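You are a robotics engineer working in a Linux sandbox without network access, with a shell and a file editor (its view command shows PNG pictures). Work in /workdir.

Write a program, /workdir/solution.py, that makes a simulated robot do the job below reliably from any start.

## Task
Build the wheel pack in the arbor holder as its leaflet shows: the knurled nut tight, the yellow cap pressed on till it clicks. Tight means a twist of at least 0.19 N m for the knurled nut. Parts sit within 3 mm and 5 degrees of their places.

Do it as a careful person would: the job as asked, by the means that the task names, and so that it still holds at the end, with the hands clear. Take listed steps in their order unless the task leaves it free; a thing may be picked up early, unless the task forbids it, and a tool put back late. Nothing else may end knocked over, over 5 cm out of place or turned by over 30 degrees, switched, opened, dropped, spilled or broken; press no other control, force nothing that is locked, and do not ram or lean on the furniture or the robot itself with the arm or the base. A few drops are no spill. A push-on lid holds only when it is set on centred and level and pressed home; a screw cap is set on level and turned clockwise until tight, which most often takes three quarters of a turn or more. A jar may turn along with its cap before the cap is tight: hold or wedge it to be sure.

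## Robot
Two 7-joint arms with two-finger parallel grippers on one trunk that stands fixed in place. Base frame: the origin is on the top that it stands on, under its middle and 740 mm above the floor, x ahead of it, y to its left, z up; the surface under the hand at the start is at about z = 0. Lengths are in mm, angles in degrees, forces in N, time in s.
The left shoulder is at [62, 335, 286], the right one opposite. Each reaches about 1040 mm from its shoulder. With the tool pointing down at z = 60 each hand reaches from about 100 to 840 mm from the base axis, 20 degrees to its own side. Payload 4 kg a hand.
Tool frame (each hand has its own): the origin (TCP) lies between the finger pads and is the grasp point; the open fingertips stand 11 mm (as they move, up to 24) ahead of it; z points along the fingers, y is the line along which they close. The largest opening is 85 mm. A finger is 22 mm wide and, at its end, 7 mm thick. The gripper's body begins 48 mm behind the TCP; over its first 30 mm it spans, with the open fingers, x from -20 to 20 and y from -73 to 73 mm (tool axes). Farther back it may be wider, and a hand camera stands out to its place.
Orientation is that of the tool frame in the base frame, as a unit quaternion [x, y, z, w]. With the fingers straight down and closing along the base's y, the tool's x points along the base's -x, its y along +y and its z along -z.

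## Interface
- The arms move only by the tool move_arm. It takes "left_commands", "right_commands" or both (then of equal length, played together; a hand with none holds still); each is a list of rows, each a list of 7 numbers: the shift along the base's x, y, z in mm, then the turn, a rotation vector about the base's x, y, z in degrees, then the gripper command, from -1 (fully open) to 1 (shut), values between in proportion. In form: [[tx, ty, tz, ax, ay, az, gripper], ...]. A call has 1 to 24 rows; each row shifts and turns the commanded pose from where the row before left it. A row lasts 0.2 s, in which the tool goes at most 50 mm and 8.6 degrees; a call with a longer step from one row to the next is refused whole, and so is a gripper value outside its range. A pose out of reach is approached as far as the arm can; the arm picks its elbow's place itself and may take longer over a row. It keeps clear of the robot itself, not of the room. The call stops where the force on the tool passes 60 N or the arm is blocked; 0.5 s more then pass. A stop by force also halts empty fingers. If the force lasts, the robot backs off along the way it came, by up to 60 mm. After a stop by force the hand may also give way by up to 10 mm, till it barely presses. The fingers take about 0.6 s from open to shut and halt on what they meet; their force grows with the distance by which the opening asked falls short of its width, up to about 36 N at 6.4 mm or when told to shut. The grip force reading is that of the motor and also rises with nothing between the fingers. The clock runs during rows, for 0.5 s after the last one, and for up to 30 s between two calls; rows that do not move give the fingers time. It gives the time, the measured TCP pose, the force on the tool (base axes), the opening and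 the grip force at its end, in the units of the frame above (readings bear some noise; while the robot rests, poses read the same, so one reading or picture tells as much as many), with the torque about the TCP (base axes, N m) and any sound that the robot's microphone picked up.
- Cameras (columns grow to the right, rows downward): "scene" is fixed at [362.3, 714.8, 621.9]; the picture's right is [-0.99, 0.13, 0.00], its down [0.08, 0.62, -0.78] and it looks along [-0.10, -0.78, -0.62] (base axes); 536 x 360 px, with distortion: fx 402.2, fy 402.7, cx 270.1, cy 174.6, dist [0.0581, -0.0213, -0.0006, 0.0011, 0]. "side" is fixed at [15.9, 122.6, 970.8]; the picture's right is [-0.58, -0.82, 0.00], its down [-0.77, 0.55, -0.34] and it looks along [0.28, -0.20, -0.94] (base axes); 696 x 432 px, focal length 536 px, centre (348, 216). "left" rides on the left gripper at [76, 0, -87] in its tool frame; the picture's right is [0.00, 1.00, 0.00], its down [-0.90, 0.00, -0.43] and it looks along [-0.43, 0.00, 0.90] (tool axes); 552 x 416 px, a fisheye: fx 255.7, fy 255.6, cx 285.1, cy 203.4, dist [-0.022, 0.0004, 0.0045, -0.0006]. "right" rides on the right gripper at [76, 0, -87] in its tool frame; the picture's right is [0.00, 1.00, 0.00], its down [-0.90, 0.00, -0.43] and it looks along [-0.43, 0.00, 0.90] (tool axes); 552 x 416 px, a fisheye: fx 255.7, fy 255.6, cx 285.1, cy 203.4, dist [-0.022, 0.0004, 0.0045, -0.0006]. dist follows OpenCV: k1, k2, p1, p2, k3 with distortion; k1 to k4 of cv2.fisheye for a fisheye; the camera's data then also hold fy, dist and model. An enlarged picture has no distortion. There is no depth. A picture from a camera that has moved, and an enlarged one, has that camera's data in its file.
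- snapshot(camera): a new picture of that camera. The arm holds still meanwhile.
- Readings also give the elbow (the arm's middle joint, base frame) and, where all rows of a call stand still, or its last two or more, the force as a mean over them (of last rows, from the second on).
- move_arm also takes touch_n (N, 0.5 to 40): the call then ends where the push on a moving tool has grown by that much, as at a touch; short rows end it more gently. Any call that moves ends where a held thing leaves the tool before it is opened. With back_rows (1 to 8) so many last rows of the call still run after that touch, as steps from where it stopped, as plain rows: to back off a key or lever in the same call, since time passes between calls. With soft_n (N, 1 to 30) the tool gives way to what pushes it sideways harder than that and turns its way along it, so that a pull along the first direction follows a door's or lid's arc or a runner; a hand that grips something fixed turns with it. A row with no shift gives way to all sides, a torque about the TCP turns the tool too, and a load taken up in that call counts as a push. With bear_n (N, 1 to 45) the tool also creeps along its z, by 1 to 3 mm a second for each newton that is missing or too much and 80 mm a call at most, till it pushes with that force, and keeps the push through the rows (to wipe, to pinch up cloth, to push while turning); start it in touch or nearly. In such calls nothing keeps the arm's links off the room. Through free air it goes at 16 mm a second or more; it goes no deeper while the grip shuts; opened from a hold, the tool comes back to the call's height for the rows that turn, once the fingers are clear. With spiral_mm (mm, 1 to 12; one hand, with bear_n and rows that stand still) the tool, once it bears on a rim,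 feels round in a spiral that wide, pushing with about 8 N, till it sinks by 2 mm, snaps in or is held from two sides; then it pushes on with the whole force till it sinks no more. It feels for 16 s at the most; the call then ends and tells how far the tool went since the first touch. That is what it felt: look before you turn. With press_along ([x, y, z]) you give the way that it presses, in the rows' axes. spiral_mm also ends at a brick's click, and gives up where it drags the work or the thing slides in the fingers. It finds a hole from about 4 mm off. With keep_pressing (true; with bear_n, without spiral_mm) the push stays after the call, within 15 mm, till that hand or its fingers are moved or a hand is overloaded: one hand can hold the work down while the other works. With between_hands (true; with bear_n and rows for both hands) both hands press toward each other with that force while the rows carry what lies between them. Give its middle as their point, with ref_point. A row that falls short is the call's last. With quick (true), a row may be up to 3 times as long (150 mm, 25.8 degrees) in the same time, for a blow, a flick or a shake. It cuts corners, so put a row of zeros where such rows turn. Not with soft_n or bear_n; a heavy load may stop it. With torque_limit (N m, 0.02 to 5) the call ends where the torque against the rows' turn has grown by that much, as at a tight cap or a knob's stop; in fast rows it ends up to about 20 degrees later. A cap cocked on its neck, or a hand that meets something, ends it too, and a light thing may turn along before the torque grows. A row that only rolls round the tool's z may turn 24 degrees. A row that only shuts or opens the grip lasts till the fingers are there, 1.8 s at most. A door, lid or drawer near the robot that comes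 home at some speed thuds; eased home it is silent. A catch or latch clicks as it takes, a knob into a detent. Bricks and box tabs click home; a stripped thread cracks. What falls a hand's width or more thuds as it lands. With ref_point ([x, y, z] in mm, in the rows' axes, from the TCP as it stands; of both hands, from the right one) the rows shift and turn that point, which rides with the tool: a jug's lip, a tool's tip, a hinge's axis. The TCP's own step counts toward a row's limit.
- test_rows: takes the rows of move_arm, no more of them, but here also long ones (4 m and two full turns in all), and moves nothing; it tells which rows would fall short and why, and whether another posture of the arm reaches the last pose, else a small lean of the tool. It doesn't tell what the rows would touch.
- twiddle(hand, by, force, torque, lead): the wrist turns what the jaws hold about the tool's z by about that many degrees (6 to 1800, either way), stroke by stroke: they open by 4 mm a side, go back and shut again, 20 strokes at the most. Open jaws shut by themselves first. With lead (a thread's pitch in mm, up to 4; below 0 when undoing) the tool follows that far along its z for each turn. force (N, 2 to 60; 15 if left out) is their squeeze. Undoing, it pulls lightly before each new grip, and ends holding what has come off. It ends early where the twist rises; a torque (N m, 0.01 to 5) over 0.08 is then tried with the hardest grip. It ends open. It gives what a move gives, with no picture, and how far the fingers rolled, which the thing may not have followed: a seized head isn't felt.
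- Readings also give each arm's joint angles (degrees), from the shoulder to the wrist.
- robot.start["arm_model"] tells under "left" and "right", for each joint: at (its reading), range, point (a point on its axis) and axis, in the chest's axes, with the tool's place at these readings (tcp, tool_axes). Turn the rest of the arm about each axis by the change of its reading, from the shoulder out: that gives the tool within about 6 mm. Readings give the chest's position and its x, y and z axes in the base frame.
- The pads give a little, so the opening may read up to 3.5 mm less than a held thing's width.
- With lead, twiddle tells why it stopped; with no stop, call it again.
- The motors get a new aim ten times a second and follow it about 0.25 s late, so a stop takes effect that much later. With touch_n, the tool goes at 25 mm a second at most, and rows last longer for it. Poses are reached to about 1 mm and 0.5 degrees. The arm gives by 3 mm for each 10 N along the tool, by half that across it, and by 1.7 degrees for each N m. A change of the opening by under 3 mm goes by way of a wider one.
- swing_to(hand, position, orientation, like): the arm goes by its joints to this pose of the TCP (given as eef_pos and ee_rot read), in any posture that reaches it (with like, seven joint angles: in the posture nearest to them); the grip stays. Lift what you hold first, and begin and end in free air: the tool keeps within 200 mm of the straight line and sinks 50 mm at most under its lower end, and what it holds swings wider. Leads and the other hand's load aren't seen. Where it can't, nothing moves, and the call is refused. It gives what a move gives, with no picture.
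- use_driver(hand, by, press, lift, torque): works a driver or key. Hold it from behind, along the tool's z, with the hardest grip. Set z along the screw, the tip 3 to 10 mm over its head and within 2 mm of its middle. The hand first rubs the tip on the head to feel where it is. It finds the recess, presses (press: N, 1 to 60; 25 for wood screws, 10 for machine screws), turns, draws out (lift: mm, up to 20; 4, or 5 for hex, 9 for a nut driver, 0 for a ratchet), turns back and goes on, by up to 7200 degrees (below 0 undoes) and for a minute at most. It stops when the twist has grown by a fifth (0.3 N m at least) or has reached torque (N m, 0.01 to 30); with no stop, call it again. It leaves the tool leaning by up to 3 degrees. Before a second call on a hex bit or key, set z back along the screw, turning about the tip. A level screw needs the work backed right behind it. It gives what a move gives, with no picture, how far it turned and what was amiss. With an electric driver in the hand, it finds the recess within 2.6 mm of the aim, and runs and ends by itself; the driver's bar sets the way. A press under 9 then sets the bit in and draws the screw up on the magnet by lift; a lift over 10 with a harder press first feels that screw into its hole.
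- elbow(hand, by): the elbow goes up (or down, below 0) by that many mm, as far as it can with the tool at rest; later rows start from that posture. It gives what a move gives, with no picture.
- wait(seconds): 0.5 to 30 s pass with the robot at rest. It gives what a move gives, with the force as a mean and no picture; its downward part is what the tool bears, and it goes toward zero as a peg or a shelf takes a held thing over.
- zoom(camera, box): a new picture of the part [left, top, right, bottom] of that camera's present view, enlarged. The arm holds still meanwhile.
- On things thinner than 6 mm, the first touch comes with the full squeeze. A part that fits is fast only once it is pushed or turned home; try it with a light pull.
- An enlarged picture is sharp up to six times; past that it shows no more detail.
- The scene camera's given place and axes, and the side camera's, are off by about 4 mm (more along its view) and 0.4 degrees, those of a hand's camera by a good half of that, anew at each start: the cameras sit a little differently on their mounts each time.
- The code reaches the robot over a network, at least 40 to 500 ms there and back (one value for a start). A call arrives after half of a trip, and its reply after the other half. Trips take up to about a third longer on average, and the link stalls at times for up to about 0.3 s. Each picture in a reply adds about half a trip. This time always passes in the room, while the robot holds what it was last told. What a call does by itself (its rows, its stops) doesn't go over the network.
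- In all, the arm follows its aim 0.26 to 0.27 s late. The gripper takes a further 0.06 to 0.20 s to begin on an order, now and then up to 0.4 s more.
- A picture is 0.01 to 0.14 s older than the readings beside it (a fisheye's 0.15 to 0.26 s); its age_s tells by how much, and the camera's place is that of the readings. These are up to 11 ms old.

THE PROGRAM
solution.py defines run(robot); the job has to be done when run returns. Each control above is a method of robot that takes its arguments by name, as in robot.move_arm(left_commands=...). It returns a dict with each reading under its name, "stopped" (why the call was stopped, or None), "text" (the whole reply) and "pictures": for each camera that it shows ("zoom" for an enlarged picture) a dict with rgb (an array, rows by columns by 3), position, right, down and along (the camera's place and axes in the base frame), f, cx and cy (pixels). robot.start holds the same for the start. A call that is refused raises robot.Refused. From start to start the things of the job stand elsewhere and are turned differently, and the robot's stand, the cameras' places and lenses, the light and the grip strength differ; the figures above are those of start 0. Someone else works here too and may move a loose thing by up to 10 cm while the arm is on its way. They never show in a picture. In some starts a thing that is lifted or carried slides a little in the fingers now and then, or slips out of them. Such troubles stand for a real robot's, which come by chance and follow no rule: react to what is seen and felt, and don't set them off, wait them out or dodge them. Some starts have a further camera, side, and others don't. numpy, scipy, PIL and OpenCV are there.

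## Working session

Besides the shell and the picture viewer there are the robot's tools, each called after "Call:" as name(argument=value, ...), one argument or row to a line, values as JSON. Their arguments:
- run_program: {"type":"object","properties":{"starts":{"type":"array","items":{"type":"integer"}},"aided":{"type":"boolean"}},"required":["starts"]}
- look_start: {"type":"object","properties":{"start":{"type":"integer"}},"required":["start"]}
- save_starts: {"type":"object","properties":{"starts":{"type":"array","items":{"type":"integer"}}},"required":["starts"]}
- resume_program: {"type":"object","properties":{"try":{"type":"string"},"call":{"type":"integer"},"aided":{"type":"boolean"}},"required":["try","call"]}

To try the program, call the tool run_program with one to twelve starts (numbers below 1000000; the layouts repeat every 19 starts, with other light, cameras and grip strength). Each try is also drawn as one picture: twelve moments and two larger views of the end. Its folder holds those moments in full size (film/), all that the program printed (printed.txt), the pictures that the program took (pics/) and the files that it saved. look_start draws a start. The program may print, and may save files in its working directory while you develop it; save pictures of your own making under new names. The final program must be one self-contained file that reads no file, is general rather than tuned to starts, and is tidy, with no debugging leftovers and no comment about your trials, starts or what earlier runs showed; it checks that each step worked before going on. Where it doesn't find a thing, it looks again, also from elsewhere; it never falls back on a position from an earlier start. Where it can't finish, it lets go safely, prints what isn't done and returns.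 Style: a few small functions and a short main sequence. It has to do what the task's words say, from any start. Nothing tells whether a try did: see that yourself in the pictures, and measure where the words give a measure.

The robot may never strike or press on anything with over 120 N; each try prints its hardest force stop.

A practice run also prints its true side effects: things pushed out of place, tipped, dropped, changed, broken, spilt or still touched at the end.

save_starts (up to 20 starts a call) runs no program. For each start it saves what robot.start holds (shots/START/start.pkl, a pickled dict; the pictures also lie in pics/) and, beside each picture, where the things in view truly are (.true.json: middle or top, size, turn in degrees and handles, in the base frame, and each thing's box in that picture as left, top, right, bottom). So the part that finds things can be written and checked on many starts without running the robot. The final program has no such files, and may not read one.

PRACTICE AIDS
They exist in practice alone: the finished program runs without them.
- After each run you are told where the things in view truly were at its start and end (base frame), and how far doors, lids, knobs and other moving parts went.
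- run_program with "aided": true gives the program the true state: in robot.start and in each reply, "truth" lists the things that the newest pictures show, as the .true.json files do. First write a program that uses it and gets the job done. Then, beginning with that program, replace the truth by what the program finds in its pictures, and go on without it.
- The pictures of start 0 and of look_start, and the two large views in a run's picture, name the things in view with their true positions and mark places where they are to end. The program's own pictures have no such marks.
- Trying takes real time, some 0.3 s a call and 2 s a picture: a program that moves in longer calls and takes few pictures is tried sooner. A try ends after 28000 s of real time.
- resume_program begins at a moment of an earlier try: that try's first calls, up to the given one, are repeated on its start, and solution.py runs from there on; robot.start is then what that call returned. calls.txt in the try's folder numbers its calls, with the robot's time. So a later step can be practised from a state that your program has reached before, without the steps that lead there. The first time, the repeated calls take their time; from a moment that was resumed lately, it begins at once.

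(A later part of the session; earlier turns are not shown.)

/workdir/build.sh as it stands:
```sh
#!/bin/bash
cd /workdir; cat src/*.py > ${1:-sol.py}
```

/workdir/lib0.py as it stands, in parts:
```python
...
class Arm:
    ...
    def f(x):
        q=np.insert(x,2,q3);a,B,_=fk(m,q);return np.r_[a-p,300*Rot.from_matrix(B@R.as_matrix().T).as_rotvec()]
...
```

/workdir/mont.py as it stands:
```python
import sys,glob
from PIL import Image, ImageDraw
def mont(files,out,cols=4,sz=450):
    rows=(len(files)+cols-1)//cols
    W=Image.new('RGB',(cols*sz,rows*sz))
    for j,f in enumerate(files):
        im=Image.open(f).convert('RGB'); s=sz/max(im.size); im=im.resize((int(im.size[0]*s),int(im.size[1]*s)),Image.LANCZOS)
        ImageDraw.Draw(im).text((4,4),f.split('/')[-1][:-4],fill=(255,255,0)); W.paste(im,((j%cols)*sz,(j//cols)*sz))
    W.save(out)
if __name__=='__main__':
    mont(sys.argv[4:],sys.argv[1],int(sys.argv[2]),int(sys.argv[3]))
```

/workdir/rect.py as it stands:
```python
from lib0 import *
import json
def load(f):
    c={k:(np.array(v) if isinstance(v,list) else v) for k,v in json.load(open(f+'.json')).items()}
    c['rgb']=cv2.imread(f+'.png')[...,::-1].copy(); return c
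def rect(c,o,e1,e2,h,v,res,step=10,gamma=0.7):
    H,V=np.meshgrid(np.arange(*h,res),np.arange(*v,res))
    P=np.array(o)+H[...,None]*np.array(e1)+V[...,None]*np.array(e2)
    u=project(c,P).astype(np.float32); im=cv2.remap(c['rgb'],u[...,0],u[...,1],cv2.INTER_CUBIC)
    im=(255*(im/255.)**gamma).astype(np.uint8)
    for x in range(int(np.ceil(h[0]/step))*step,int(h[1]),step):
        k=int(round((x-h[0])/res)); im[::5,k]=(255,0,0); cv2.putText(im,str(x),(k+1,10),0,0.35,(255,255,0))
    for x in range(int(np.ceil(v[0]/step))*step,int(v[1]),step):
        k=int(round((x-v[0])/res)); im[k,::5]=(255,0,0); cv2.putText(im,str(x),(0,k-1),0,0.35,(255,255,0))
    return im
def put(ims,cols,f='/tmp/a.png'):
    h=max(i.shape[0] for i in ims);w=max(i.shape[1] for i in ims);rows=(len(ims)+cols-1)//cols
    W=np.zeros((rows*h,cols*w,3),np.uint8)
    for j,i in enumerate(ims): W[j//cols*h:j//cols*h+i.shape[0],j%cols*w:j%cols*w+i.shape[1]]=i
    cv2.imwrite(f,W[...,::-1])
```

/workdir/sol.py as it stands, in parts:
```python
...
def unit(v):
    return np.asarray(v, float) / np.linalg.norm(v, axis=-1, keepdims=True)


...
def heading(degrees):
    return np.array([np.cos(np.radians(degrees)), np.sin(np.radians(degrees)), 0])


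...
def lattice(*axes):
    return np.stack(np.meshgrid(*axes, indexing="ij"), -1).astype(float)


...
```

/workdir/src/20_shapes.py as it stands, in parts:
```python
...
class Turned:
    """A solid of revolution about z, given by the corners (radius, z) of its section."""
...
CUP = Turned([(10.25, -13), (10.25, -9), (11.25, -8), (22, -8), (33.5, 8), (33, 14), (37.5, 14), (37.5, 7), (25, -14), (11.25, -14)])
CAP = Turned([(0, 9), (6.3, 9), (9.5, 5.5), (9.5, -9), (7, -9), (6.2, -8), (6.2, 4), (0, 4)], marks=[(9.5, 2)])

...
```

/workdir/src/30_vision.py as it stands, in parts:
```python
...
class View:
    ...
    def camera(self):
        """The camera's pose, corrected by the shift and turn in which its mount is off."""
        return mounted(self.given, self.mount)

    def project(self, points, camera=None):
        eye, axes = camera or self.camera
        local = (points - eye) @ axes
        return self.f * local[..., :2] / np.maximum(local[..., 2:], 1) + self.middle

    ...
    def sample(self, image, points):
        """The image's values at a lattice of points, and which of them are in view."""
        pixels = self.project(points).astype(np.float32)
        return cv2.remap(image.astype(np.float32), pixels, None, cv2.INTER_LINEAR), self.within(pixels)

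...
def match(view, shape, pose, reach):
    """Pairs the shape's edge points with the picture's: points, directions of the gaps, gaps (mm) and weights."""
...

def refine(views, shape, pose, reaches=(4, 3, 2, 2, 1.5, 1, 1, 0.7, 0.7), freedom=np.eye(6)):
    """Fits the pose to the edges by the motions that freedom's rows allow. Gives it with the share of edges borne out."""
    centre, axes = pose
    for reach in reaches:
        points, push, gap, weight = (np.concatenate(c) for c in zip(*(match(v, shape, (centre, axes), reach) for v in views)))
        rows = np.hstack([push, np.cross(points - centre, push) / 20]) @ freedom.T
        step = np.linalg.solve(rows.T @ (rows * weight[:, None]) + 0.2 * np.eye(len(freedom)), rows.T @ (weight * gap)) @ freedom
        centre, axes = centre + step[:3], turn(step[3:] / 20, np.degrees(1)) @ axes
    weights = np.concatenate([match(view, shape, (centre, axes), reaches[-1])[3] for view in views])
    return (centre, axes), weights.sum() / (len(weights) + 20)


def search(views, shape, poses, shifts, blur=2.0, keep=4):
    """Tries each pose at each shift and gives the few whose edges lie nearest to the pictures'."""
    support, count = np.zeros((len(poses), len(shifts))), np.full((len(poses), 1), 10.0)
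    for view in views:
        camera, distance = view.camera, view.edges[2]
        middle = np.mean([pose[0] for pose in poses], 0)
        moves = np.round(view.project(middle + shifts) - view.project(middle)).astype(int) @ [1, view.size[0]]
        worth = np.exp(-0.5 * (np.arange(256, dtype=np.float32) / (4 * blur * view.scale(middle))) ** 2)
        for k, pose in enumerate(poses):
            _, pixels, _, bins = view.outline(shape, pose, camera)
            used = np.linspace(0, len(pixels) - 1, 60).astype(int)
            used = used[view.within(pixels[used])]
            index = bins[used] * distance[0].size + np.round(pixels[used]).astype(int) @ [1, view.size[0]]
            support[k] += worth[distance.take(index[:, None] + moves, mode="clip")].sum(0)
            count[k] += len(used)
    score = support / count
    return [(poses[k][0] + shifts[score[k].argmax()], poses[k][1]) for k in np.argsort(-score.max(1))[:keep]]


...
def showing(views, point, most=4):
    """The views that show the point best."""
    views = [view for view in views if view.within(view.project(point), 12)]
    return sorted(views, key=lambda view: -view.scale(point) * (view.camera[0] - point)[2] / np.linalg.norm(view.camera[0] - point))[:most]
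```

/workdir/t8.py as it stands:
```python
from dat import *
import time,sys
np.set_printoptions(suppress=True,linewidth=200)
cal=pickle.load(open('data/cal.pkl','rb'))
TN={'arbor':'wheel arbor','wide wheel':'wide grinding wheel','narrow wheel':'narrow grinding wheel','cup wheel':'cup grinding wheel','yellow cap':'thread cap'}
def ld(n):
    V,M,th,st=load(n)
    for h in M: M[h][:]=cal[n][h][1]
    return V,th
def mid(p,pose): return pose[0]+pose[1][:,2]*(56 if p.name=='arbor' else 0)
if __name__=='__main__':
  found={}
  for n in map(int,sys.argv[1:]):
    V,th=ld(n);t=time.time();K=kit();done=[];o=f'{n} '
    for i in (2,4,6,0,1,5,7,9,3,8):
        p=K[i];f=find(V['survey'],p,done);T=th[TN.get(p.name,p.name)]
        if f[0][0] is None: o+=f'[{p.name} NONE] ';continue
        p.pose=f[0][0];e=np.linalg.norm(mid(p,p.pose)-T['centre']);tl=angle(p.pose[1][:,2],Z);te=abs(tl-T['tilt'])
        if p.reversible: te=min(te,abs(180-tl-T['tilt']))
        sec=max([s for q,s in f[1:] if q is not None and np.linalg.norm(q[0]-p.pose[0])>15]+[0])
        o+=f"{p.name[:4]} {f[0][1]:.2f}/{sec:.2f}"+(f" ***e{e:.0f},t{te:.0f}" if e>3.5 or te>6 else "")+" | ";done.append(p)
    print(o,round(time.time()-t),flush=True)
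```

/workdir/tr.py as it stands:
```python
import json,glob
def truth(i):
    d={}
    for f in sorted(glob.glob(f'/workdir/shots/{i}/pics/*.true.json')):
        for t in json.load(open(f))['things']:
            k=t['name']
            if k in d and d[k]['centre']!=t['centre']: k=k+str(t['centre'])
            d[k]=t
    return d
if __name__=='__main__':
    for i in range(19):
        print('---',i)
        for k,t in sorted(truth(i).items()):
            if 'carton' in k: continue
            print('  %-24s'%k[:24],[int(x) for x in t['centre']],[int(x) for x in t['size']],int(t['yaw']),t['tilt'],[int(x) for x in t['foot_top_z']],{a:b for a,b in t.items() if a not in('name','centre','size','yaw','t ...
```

View /tmp/a.png

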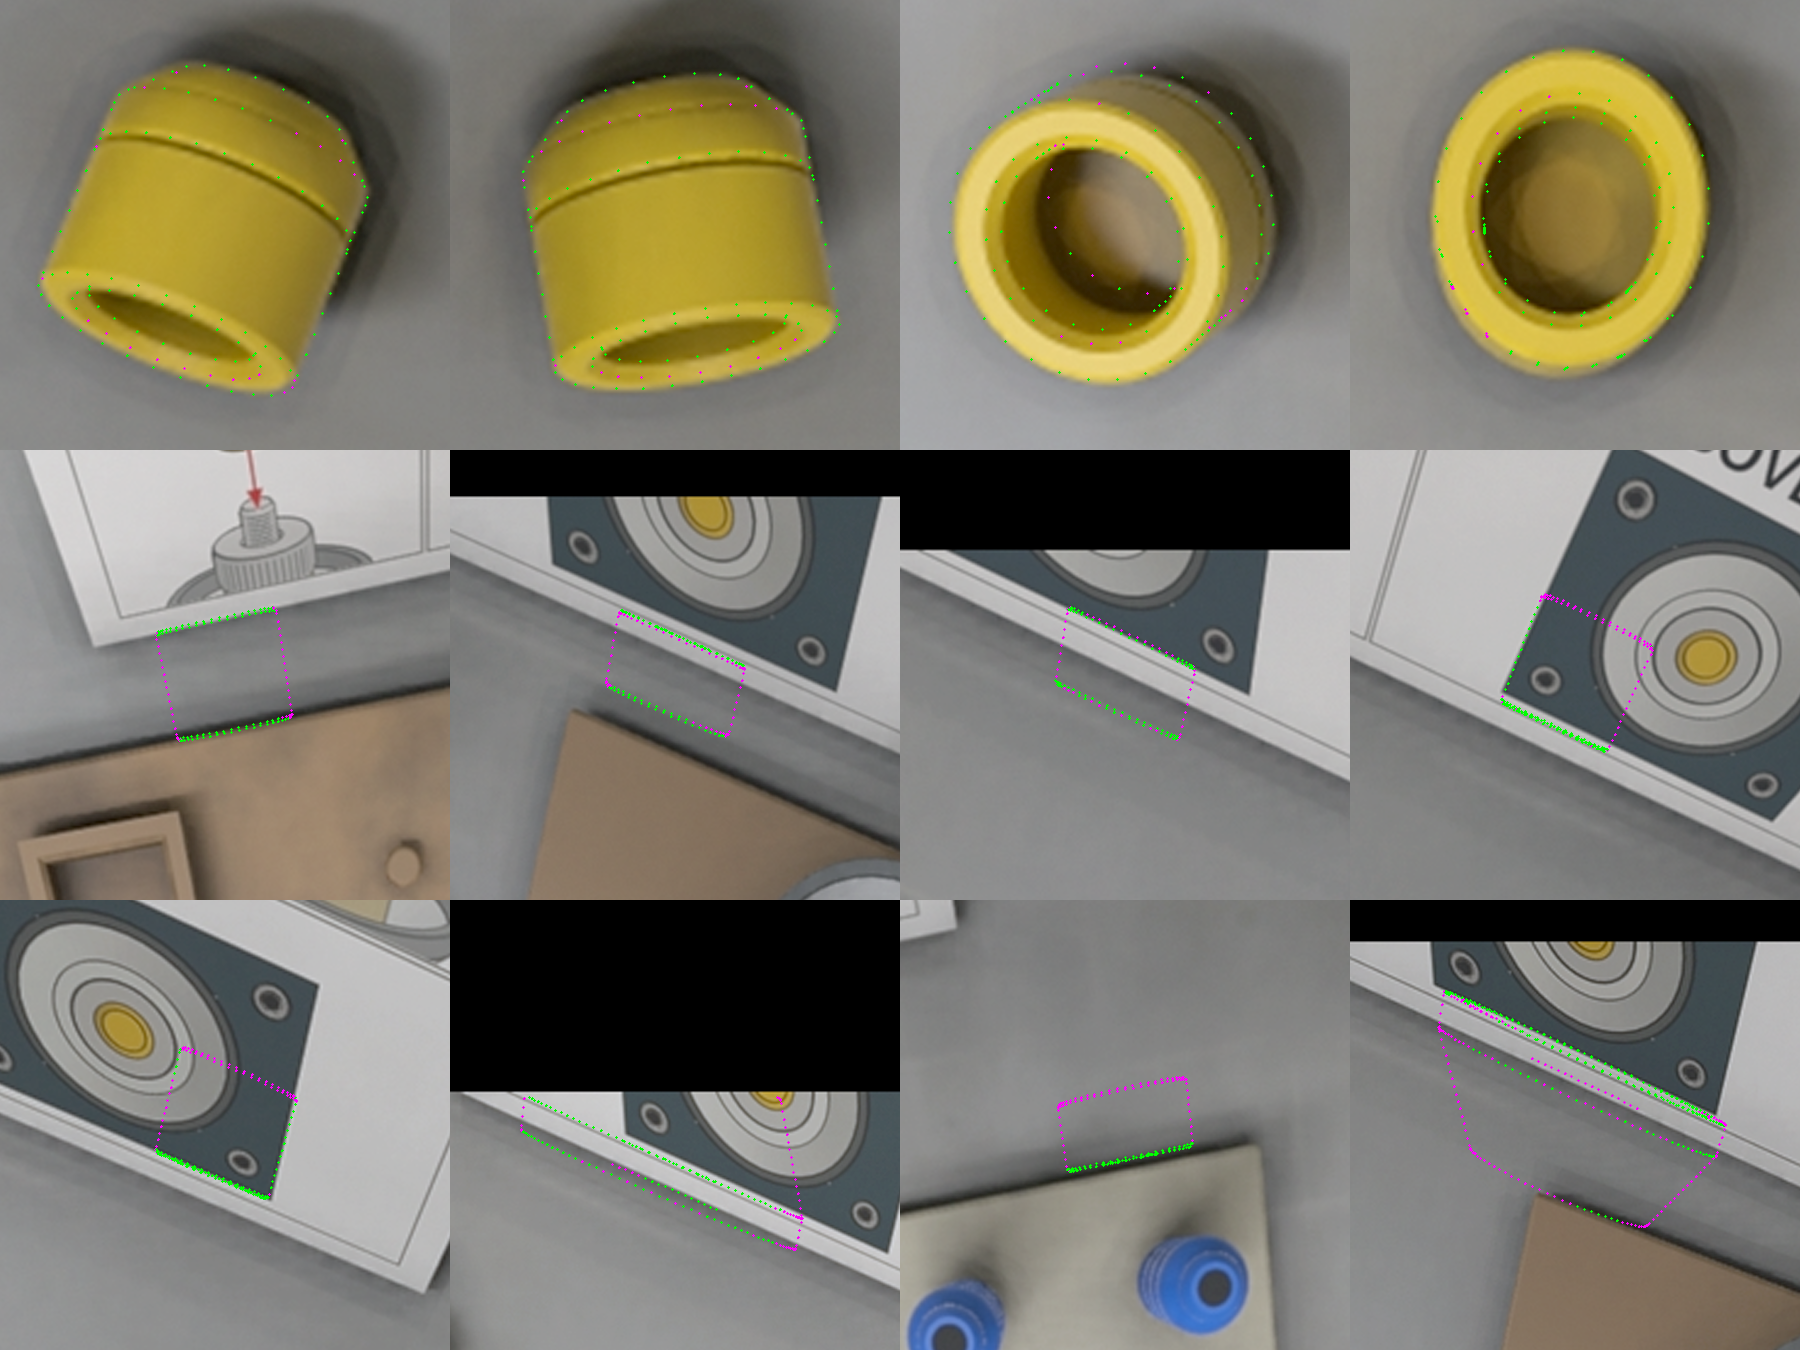

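```bash
cd /workdir; python3 - <<'E'
s=open('/workdir/src/30_vision.py').read()
s=s.replace('''    weights = np.concatenate([match(view, shape, (centre, axes), reaches[-1])[3] for view in views])
    return (centre, axes), weights.sum() / (len(weights) + 20)
''','''    return (centre, axes), support(views, shape, (centre, axes), reaches[-1])
''')
s=s.replace('''def refine(''','''def support(views, shape, pose, reach=0.7):
    """The share of the shape's edges that the views bear out, low unless they do so in both directions."""
    found, wanted = 0, 10
    for view in views:
        _, push, _, weight = match(view, shape, pose, reach)
        normals = push @ view.camera[1][:, :2]
        found += np.sqrt(abs(np.linalg.det(normals.T @ (normals * weight[:, None]))))
        wanted += np.sqrt(abs(np.linalg.det(normals.T @ normals)))
    return found / wanted


def refine(''').replace("support, count = np.zeros","total, count = np.zeros").replace("support[k] +=","total[k] +=").replace("score = support / count","score = total / count")
open('/workdir/src/30_vision.py','w').write(s)
s=open('/workdir/src/20_shapes.py').read()
s=s.replace("CAP = Turned([(0, 9), (6.3, 9), (9.5, 5.5), (9.5, -9), (7, -9), (6.2, -8), (6.2, 4), (0, 4)], marks=[(9.5, 2)])","CAP = Turned([(0, 9), (6.5, 9), (9.5, 5.2), (9.5, -9), (7.2, -9), (6.2, -8), (6.2, 4), (0, 4)], marks=[(9.5, 1.8)])")
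open('/workdir/src/20_shapes.py','w').write(s)
E
./build.sh; (python3 t8.py 19 21 22 23 25 26 27 28 > /tmp/o1 2>&1 &  python3 t8.py 29 30 31 32 33 34 35 36 37 >/tmp/o2 2>&1; wait); cat /tmp/o1 /tmp/o2
cat > t11.py <<'E'
from t8 import *
out=[]
cells=lattice(np.arange(90,640,1.),np.arange(-500,640,1.))
for n in map(int,sys.argv[1:]):
    V,th=ld(n);vs=V['survey'];s=0;k=0
    for v in vs:
        a,w=v.sample(v.rgb,np.dstack([cells,cells[...,0]*0+12]));s=s+a*w[...,None];k=k+w
    out.append(np.uint8(np.clip(s/np.maximum(k,1)[...,None]*1.2,0,255))[::-1,::-1])
put([cv2.resize(o,None,fx=.8,fy=.8,interpolation=cv2.INTER_AREA) for o in out],2)
E
python3 t11.py 21 31 37 25 30 32
```

```text
19 wide 0.79/0.07 | narr 0.71/0.00 | cup  0.65/0.32 | arbo 0.54/0.24 | blue 0.67/0.22 | red  0.72/0.00 | bras 0.74/0.27 | yell 0.62/0.22 | blac 0.73/0.27 | knur 0.57/0.40 |  27
21 wide 0.78/0.03 | narr 0.73/0.00 | cup  0.26/0.20 ***e156,t139 | arbo 0.61/0.25 | blue 0.66/0.25 | red  0.64/0.00 | bras 0.48/0.24 | yell 0.63/0.17 | blac 0.50/0.25 | knur 0.71/0.33 |  22
22 wide 0.82/0.03 | narr 0.72/0.00 | cup  0.65/0.27 | arbo 0.63/0.22 | blue 0.71/0.21 | red  0.80/0.00 | bras 0.64/0.28 | yell 0.67/0.21 ***e2,t6 | blac 0.73/0.30 | knur 0.71/0.31 |  23
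23 wide 0.76/0.03 | narr 0.63/0.00 | cup  0.73/0.37 | arbo 0.58/0.21 | blue 0.59/0.23 | red  0.70/0.00 | bras 0.71/0.26 | yell 0.55/0.22 | blac 0.56/0.29 | knur 0.62/0.36 |  23
25 wide 0.75/0.01 | narr 0.74/0.00 | cup  0.44/0.21 ***e6,t2 | arbo 0.53/0.19 | blue 0.70/0.26 | red  0.67/0.00 | bras 0.72/0.21 | yell 0.64/0.14 | blac 0.70/0.29 | knur 0.69/0.30 |  22
26 wide 0.79/0.03 | narr 0.61/0.00 | cup  0.64/0.39 | arbo 0.58/0.18 | blue 0.58/0.25 | red  0.64/0.00 | bras 0.52/0.27 | yell 0.48/0.17 | blac 0.72/0.31 | knur 0.61/0.31 |  20
27 wide 0.71/0.06 | narr 0.66/0.00 | cup  0.66/0.24 | arbo 0.61/0.22 | blue 0.70/0.25 | red  0.71/0.00 | bras 0.53/0.19 | yell 0.61/0.21 | blac 0.68/0.29 | knur 0.61/0.38 |  22
28 wide 0.76/0.03 | narr 0.65/0.00 | cup  0.65/0.37 | arbo 0.57/0.22 | blue 0.46/0.25 | red  0.56/0.00 | bras 0.73/0.31 | yell 0.45/0.17 | blac 0.59/0.35 | knur 0.72/0.38 |  22
29 wide 0.68/0.07 | narr 0.61/0.00 | cup  0.50/0.27 | arbo 0.59/0.17 | blue 0.62/0.25 | red  0.53/0.00 | bras 0.57/0.16 | yell 0.55/0.20 | blac 0.63/0.28 | knur 0.64/0.27 |  25
30 wide 0.80/0.03 | narr 0.78/0.00 | cup  0.67/0.34 | arbo 0.57/0.22 | blue 0.66/0.24 | red  0.61/0.00 | bras 0.67/0.27 | yell 0.53/0.16 | blac 0.71/0.22 | knur 0.61/0.36 |  20
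31 wide 0.78/0.00 | narr 0.70/0.00 | cup  0.66/0.30 | arbo 0.61/0.19 | blue 0.53/0.23 | red  0.53/0.00 | bras 0.72/0.31 | yell 0.50/0.17 | blac 0.51/0.29 | knur 0.38/0.22 ***e373,t34 |  21
32 wide 0.75/0.07 | narr 0.74/0.00 | cup  0.68/0.37 | arbo 0.65/0.22 | blue 0.66/0.21 | red  0.74/0.00 | bras 0.68/0.28 | yell 0.49/0.20 | blac 0.65/0.32 | knur 0.59/0.33 ***e2,t8 |  22
33 wide 0.83/0.04 | narr 0.77/0.00 | cup  0.70/0.36 | arbo 0.64/0.30 | blue 0.67/0.19 | red  0.72/0.00 | bras 0.64/0.27 | yell 0.59/0.20 | blac 0.59/0.34 | knur 0.68/0.32 |  24
34 wide 0.76/0.03 | narr 0.74/0.00 | cup  0.66/0.33 | arbo 0.63/0.29 | blue 0.68/0.23 | red  0.65/0.00 | bras 0.64/0.27 | yell 0.66/0.21 | blac 0.66/0.25 | knur 0.71/0.35 |  22
35 wide 0.79/0.07 | narr 0.75/0.00 | cup  0.67/0.29 | arbo 0.66/0.26 | blue 0.66/0.26 | red  0.69/0.00 | bras 0.63/0.23 | yell 0.55/0.20 | blac 0.60/0.30 | knur 0.56/0.39 |  21
36 wide 0.80/0.05 | narr 0.53/0.00 | cup  0.66/0.21 | arbo 0.55/0.22 | blue 0.68/0.23 | red  0.72/0.00 | bras 0.69/0.21 | yell 0.54/0.19 | blac 0.54/0.30 | knur 0.53/0.38 |  21
37 wide 0.74/0.03 | narr 0.68/0.00 | cup  0.37/0.20 ***e149,t131 | arbo 0.58/0.25 | blue 0.60/0.23 | red  0.59/0.00 | bras 0.65/0.24 | yell 0.59/0.20 | blac 0.61/0.29 | knur 0.57/0.21 |  22
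```

View /tmp/a.png

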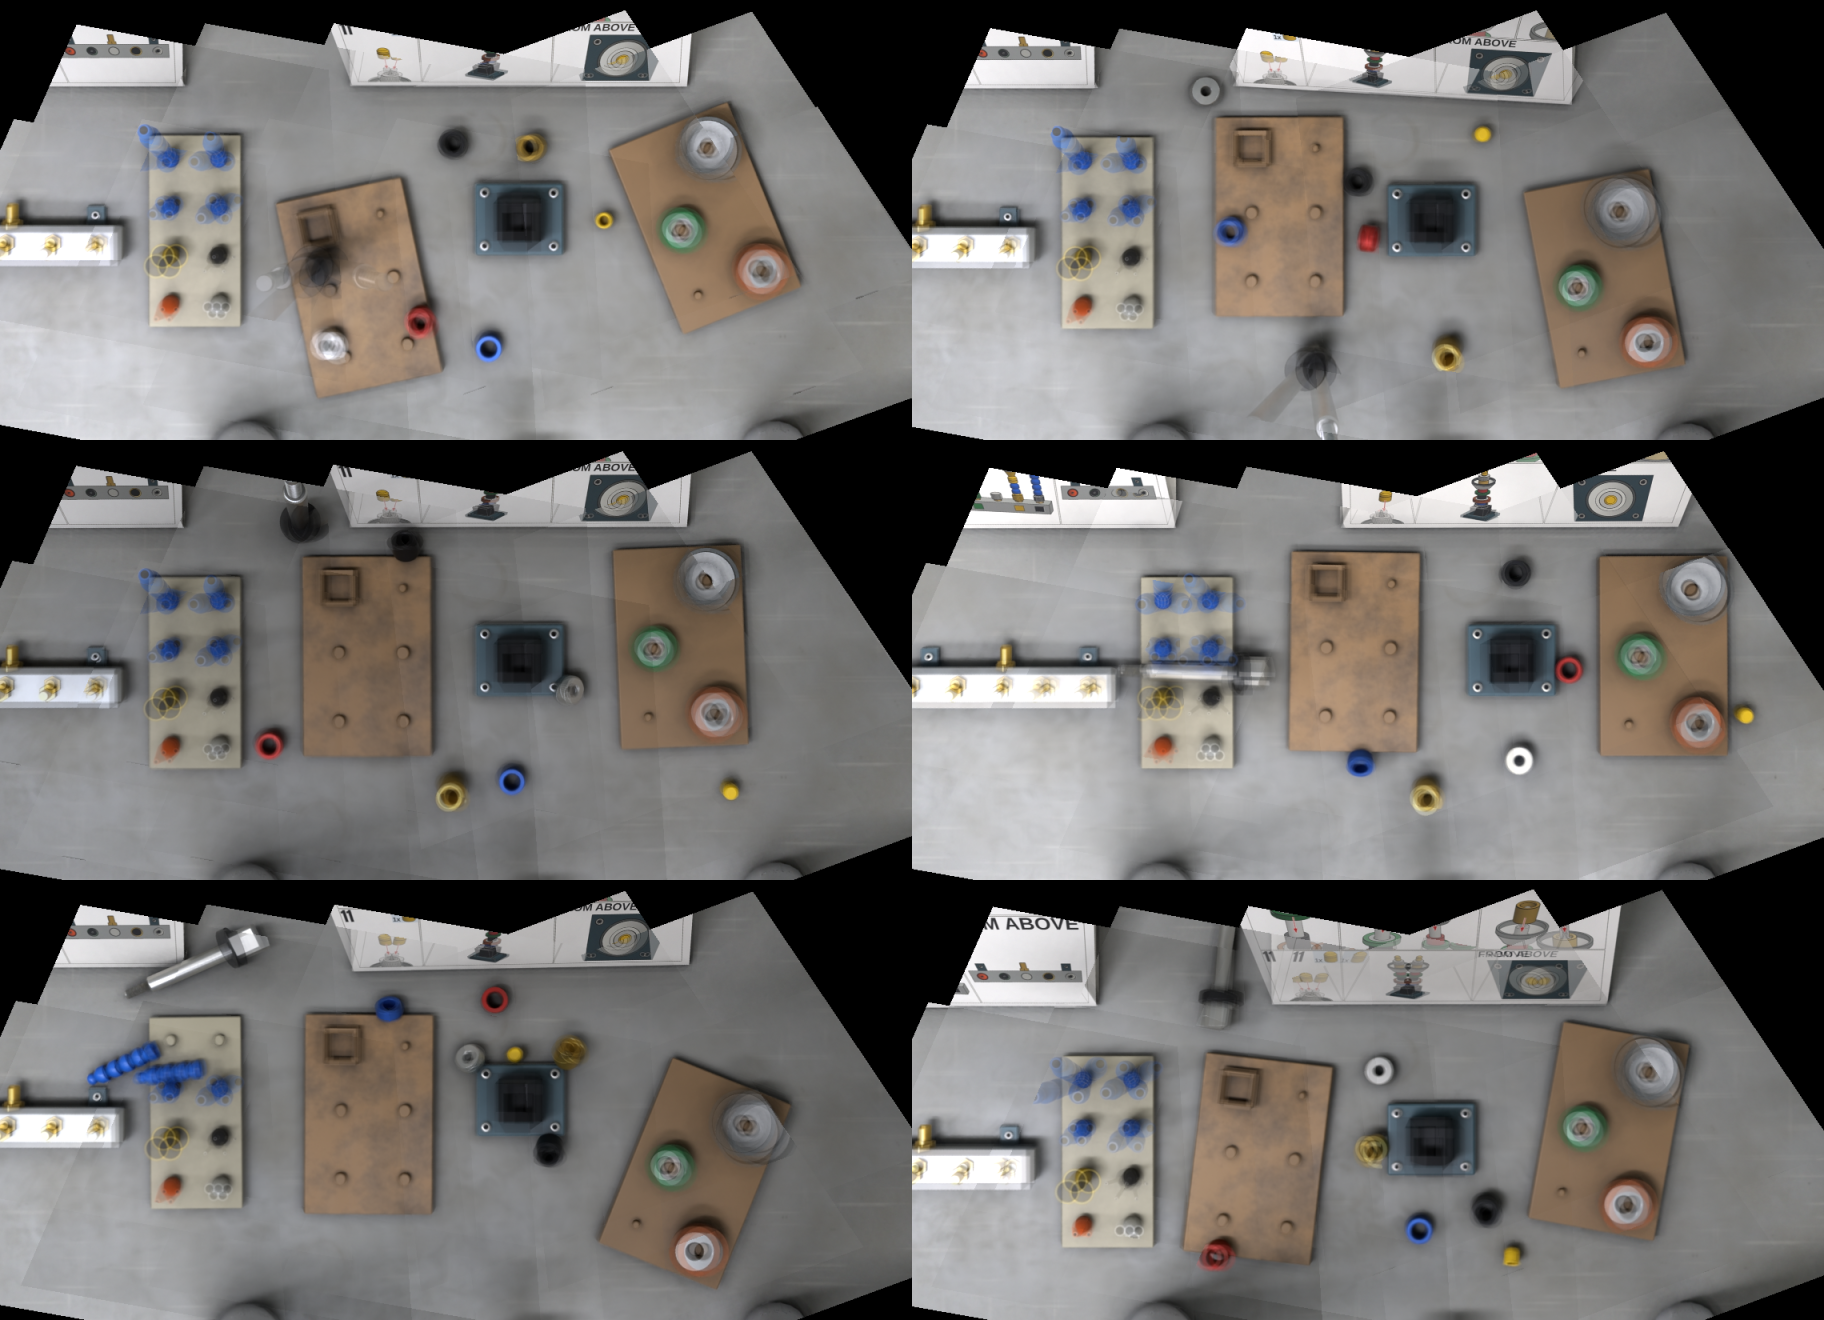

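```bash
cd /workdir; cat > t12.py <<'E'
from t8 import *
from rect import rect
out=[]
def R(v,o,yaw,z,h,vv,res):
    e,a=v.camera;c=dict(position=e,right=a[:,0],down=a[:,1],along=a[:,2],f=v.f,cx=v.middle[0],cy=v.middle[1],rgb=np.uint8(np.clip(v.rgb,0,255)))
    return rect(c,[o[0],o[1],z],heading(yaw),heading(yaw-90),h,vv,res,step=20)
V,th=ld(25)
for name,z in(('spacer board',17),('spacer board',26),('wheel board',29)):
    t=th[name];print(t)
    for v in showing(V['survey'],np.array(t['centre']))[:2]: out.append(R(v,t['centre'],t['yaw'],z,(-90,90),(-135,135),.5))
put(out,4)
import glob,os
fs=[f'shots/{i}/pics/000_scene.png' for i in range(19)];print([os.path.exists(f.replace('scene','side')) for f in fs])
E
python3 t12.py; python3 mont.py /tmp/b.png 3 600 shots/{2,3,4,5,6,8}/pics/000_scene.png
```

```text
{'name': 'spacer board', 'centre': [376.0, 86.0, 13.0], 'size': [160.0, 250.0, 26.0], 'yaw': -91.0, 'tilt': 0, 'foot_top_z': [0.0, 26.0]}
{'name': 'spacer board', 'centre': [376.0, 86.0, 13.0], 'size': [160.0, 250.0, 26.0], 'yaw': -91.0, 'tilt': 0, 'foot_top_z': [0.0, 26.0]}
{'name': 'wheel board', 'centre': [370.0, -300.0, 15.0], 'size': [160.0, 250.0, 29.0], 'yaw': -90.0, 'tilt': 0, 'foot_top_z': [0.0, 29.0]}
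[True, True, True, True, True, True, True, True, True, True, True, True, True, True, True, True, True, True, True]
```

View /tmp/a.png

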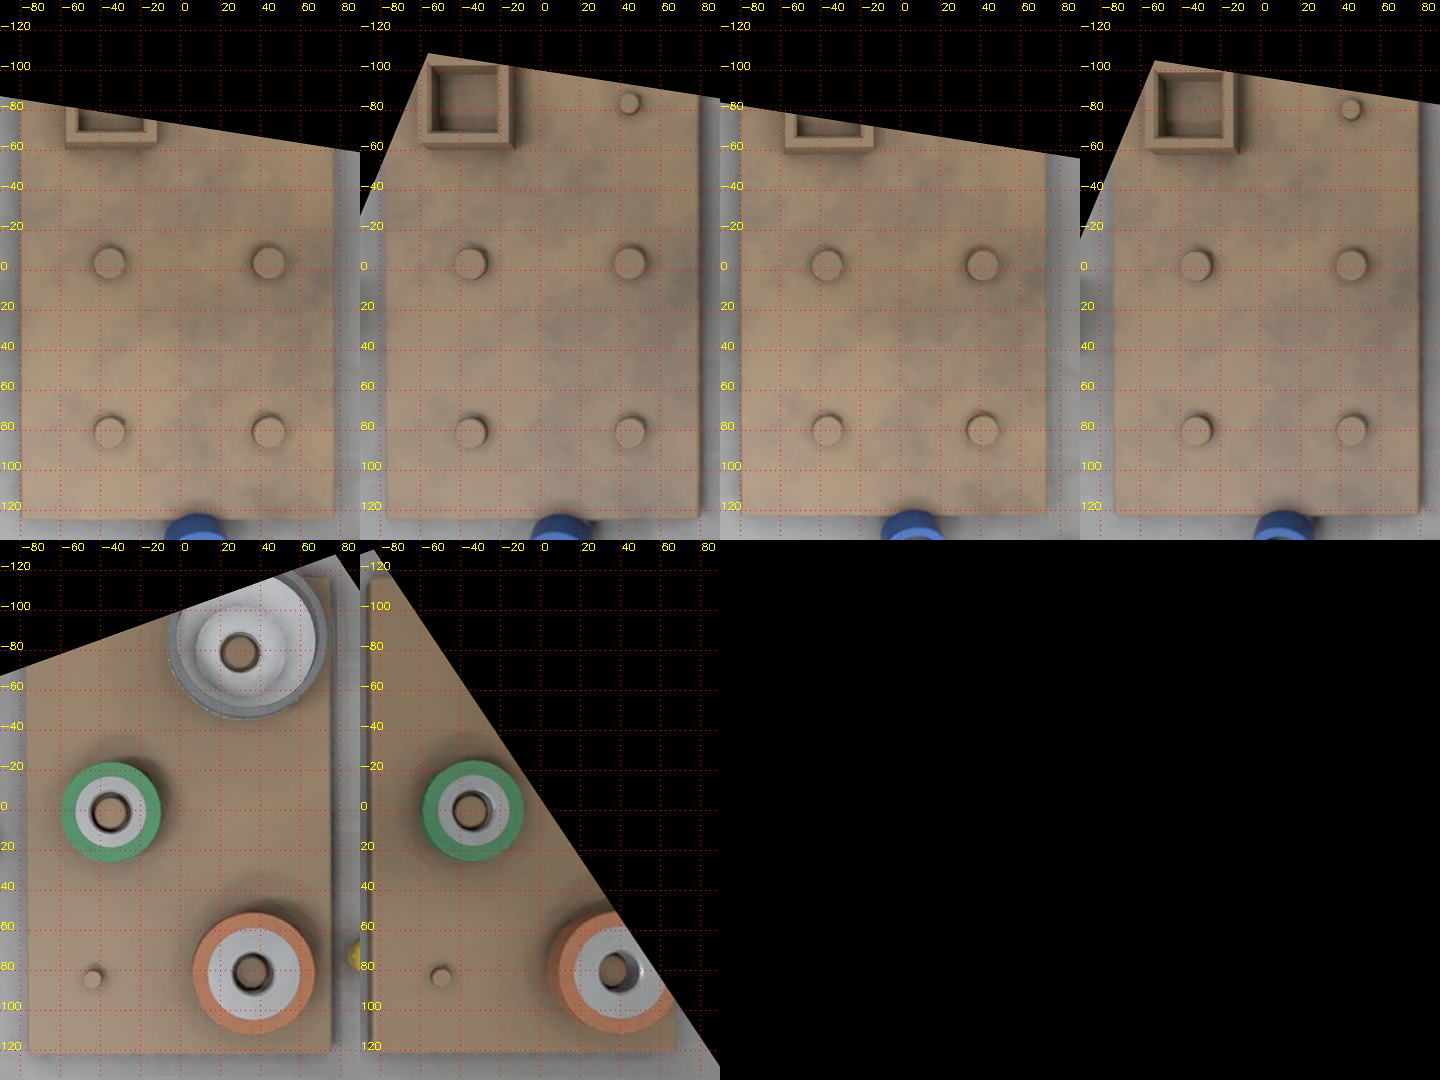

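View /tmp/b.png

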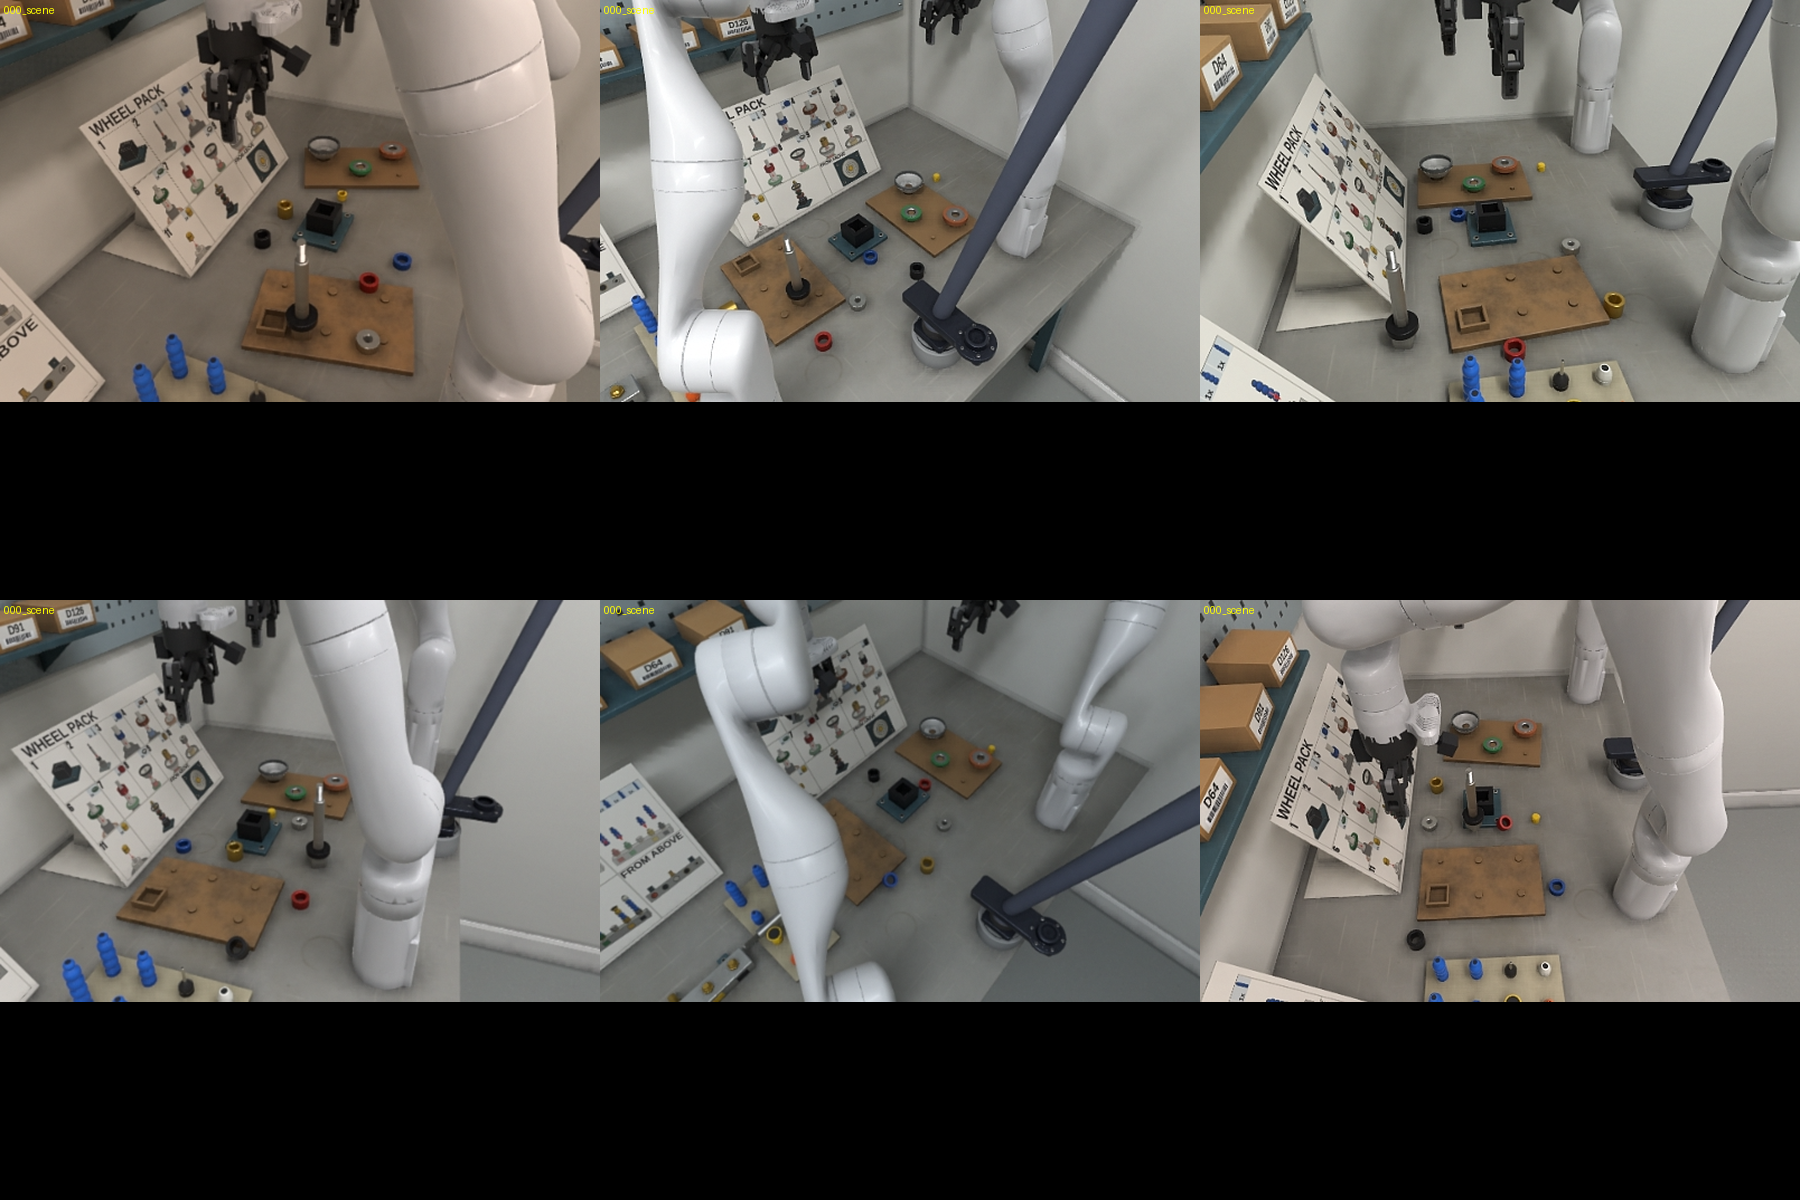

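```bash
cd /workdir; cat > t13.py <<'E'
from rect import *
from scipy.optimize import least_squares
c3=load('shots/3/pics/000_scene');c6=load('shots/6/pics/000_scene');c4=load('shots/4/pics/000_scene');k=600/536
def tri(o):
    r=least_squares(lambda p:np.concatenate([project(c,p)-np.array(u)/k for c,u in o]),[50,0,100.]);return r.x.round(),np.abs(r.fun).max().round(1)
print('cornerL',tri([(c3,(304,297)),(c6,(371,292)),(c4,(437,180))]))
print('cornerR',tri([(c3,(318,281)),(c6,(387,276)),(c4,(434,168))]))
print('polebase',tri([(c3,(341,312)),(c6,(412,310)),(c4,(480,168))]))
print('foot',tri([(c3,(340,347)),(c6,(402,330)),(c4,(467,213))]))
P=np.array([[x,0,z] for z in(300,400) for x in(-60,-30,0,30)]);print((project(c3,P)*k).round(),(project(c4,P)*k).round())
# leaflets
from tr import truth
out=[]
for i in range(19):
    t=truth(i)['wheel pack leaflet'];best=None
    e1=np.array([np.cos(np.radians(t['yaw'])),np.sin(np.radians(t['yaw'])),0]);n=np.cross([0,0,1],e1)
    o=np.array([*t['centre'][:2],0])-n*96+0;up=unit(n*185+[0,0,265])
    ims=[rect(load(f'shots/{i}/pics/000_{cam}'),o+up*323,e1,-up,(-215,215),(20,330),1.5,step=1000) for cam in('side','scene')]
    out.append(np.hstack(ims))
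put(out,3)
E
python3 t13.py
```

```text
cornerL (array([80., 18., 92.]), np.float64(2.7))
cornerR (array([ 76., -20., 104.]), np.float64(0.9))
polebase (array([ -2.,   7., 113.]), np.float64(1.3))
foot (array([-2.,  3., -0.]), np.float64(1.7))
[[380. 256.]
 [364. 245.]
 [348. 234.]
 [334. 223.]
 [389. 202.]
 [371. 191.]
 [353. 181.]
 [337. 171.]] [[533.  69.]
 [516.  70.]
 [500.  72.]
 [483.  73.]
 [550.   8.]
 [533.   9.]
 [515.  10.]
 [497.  11.]]Traceback (most recent call last):
  File "/workdir/t13.py", line 15, in <module>
    t=truth(i)['wheel pack leaflet'];best=None
      ~~~~~~~~^^^^^^^^^^^^^^^^^^^^^^
KeyError: 'wheel pack leaflet'
```

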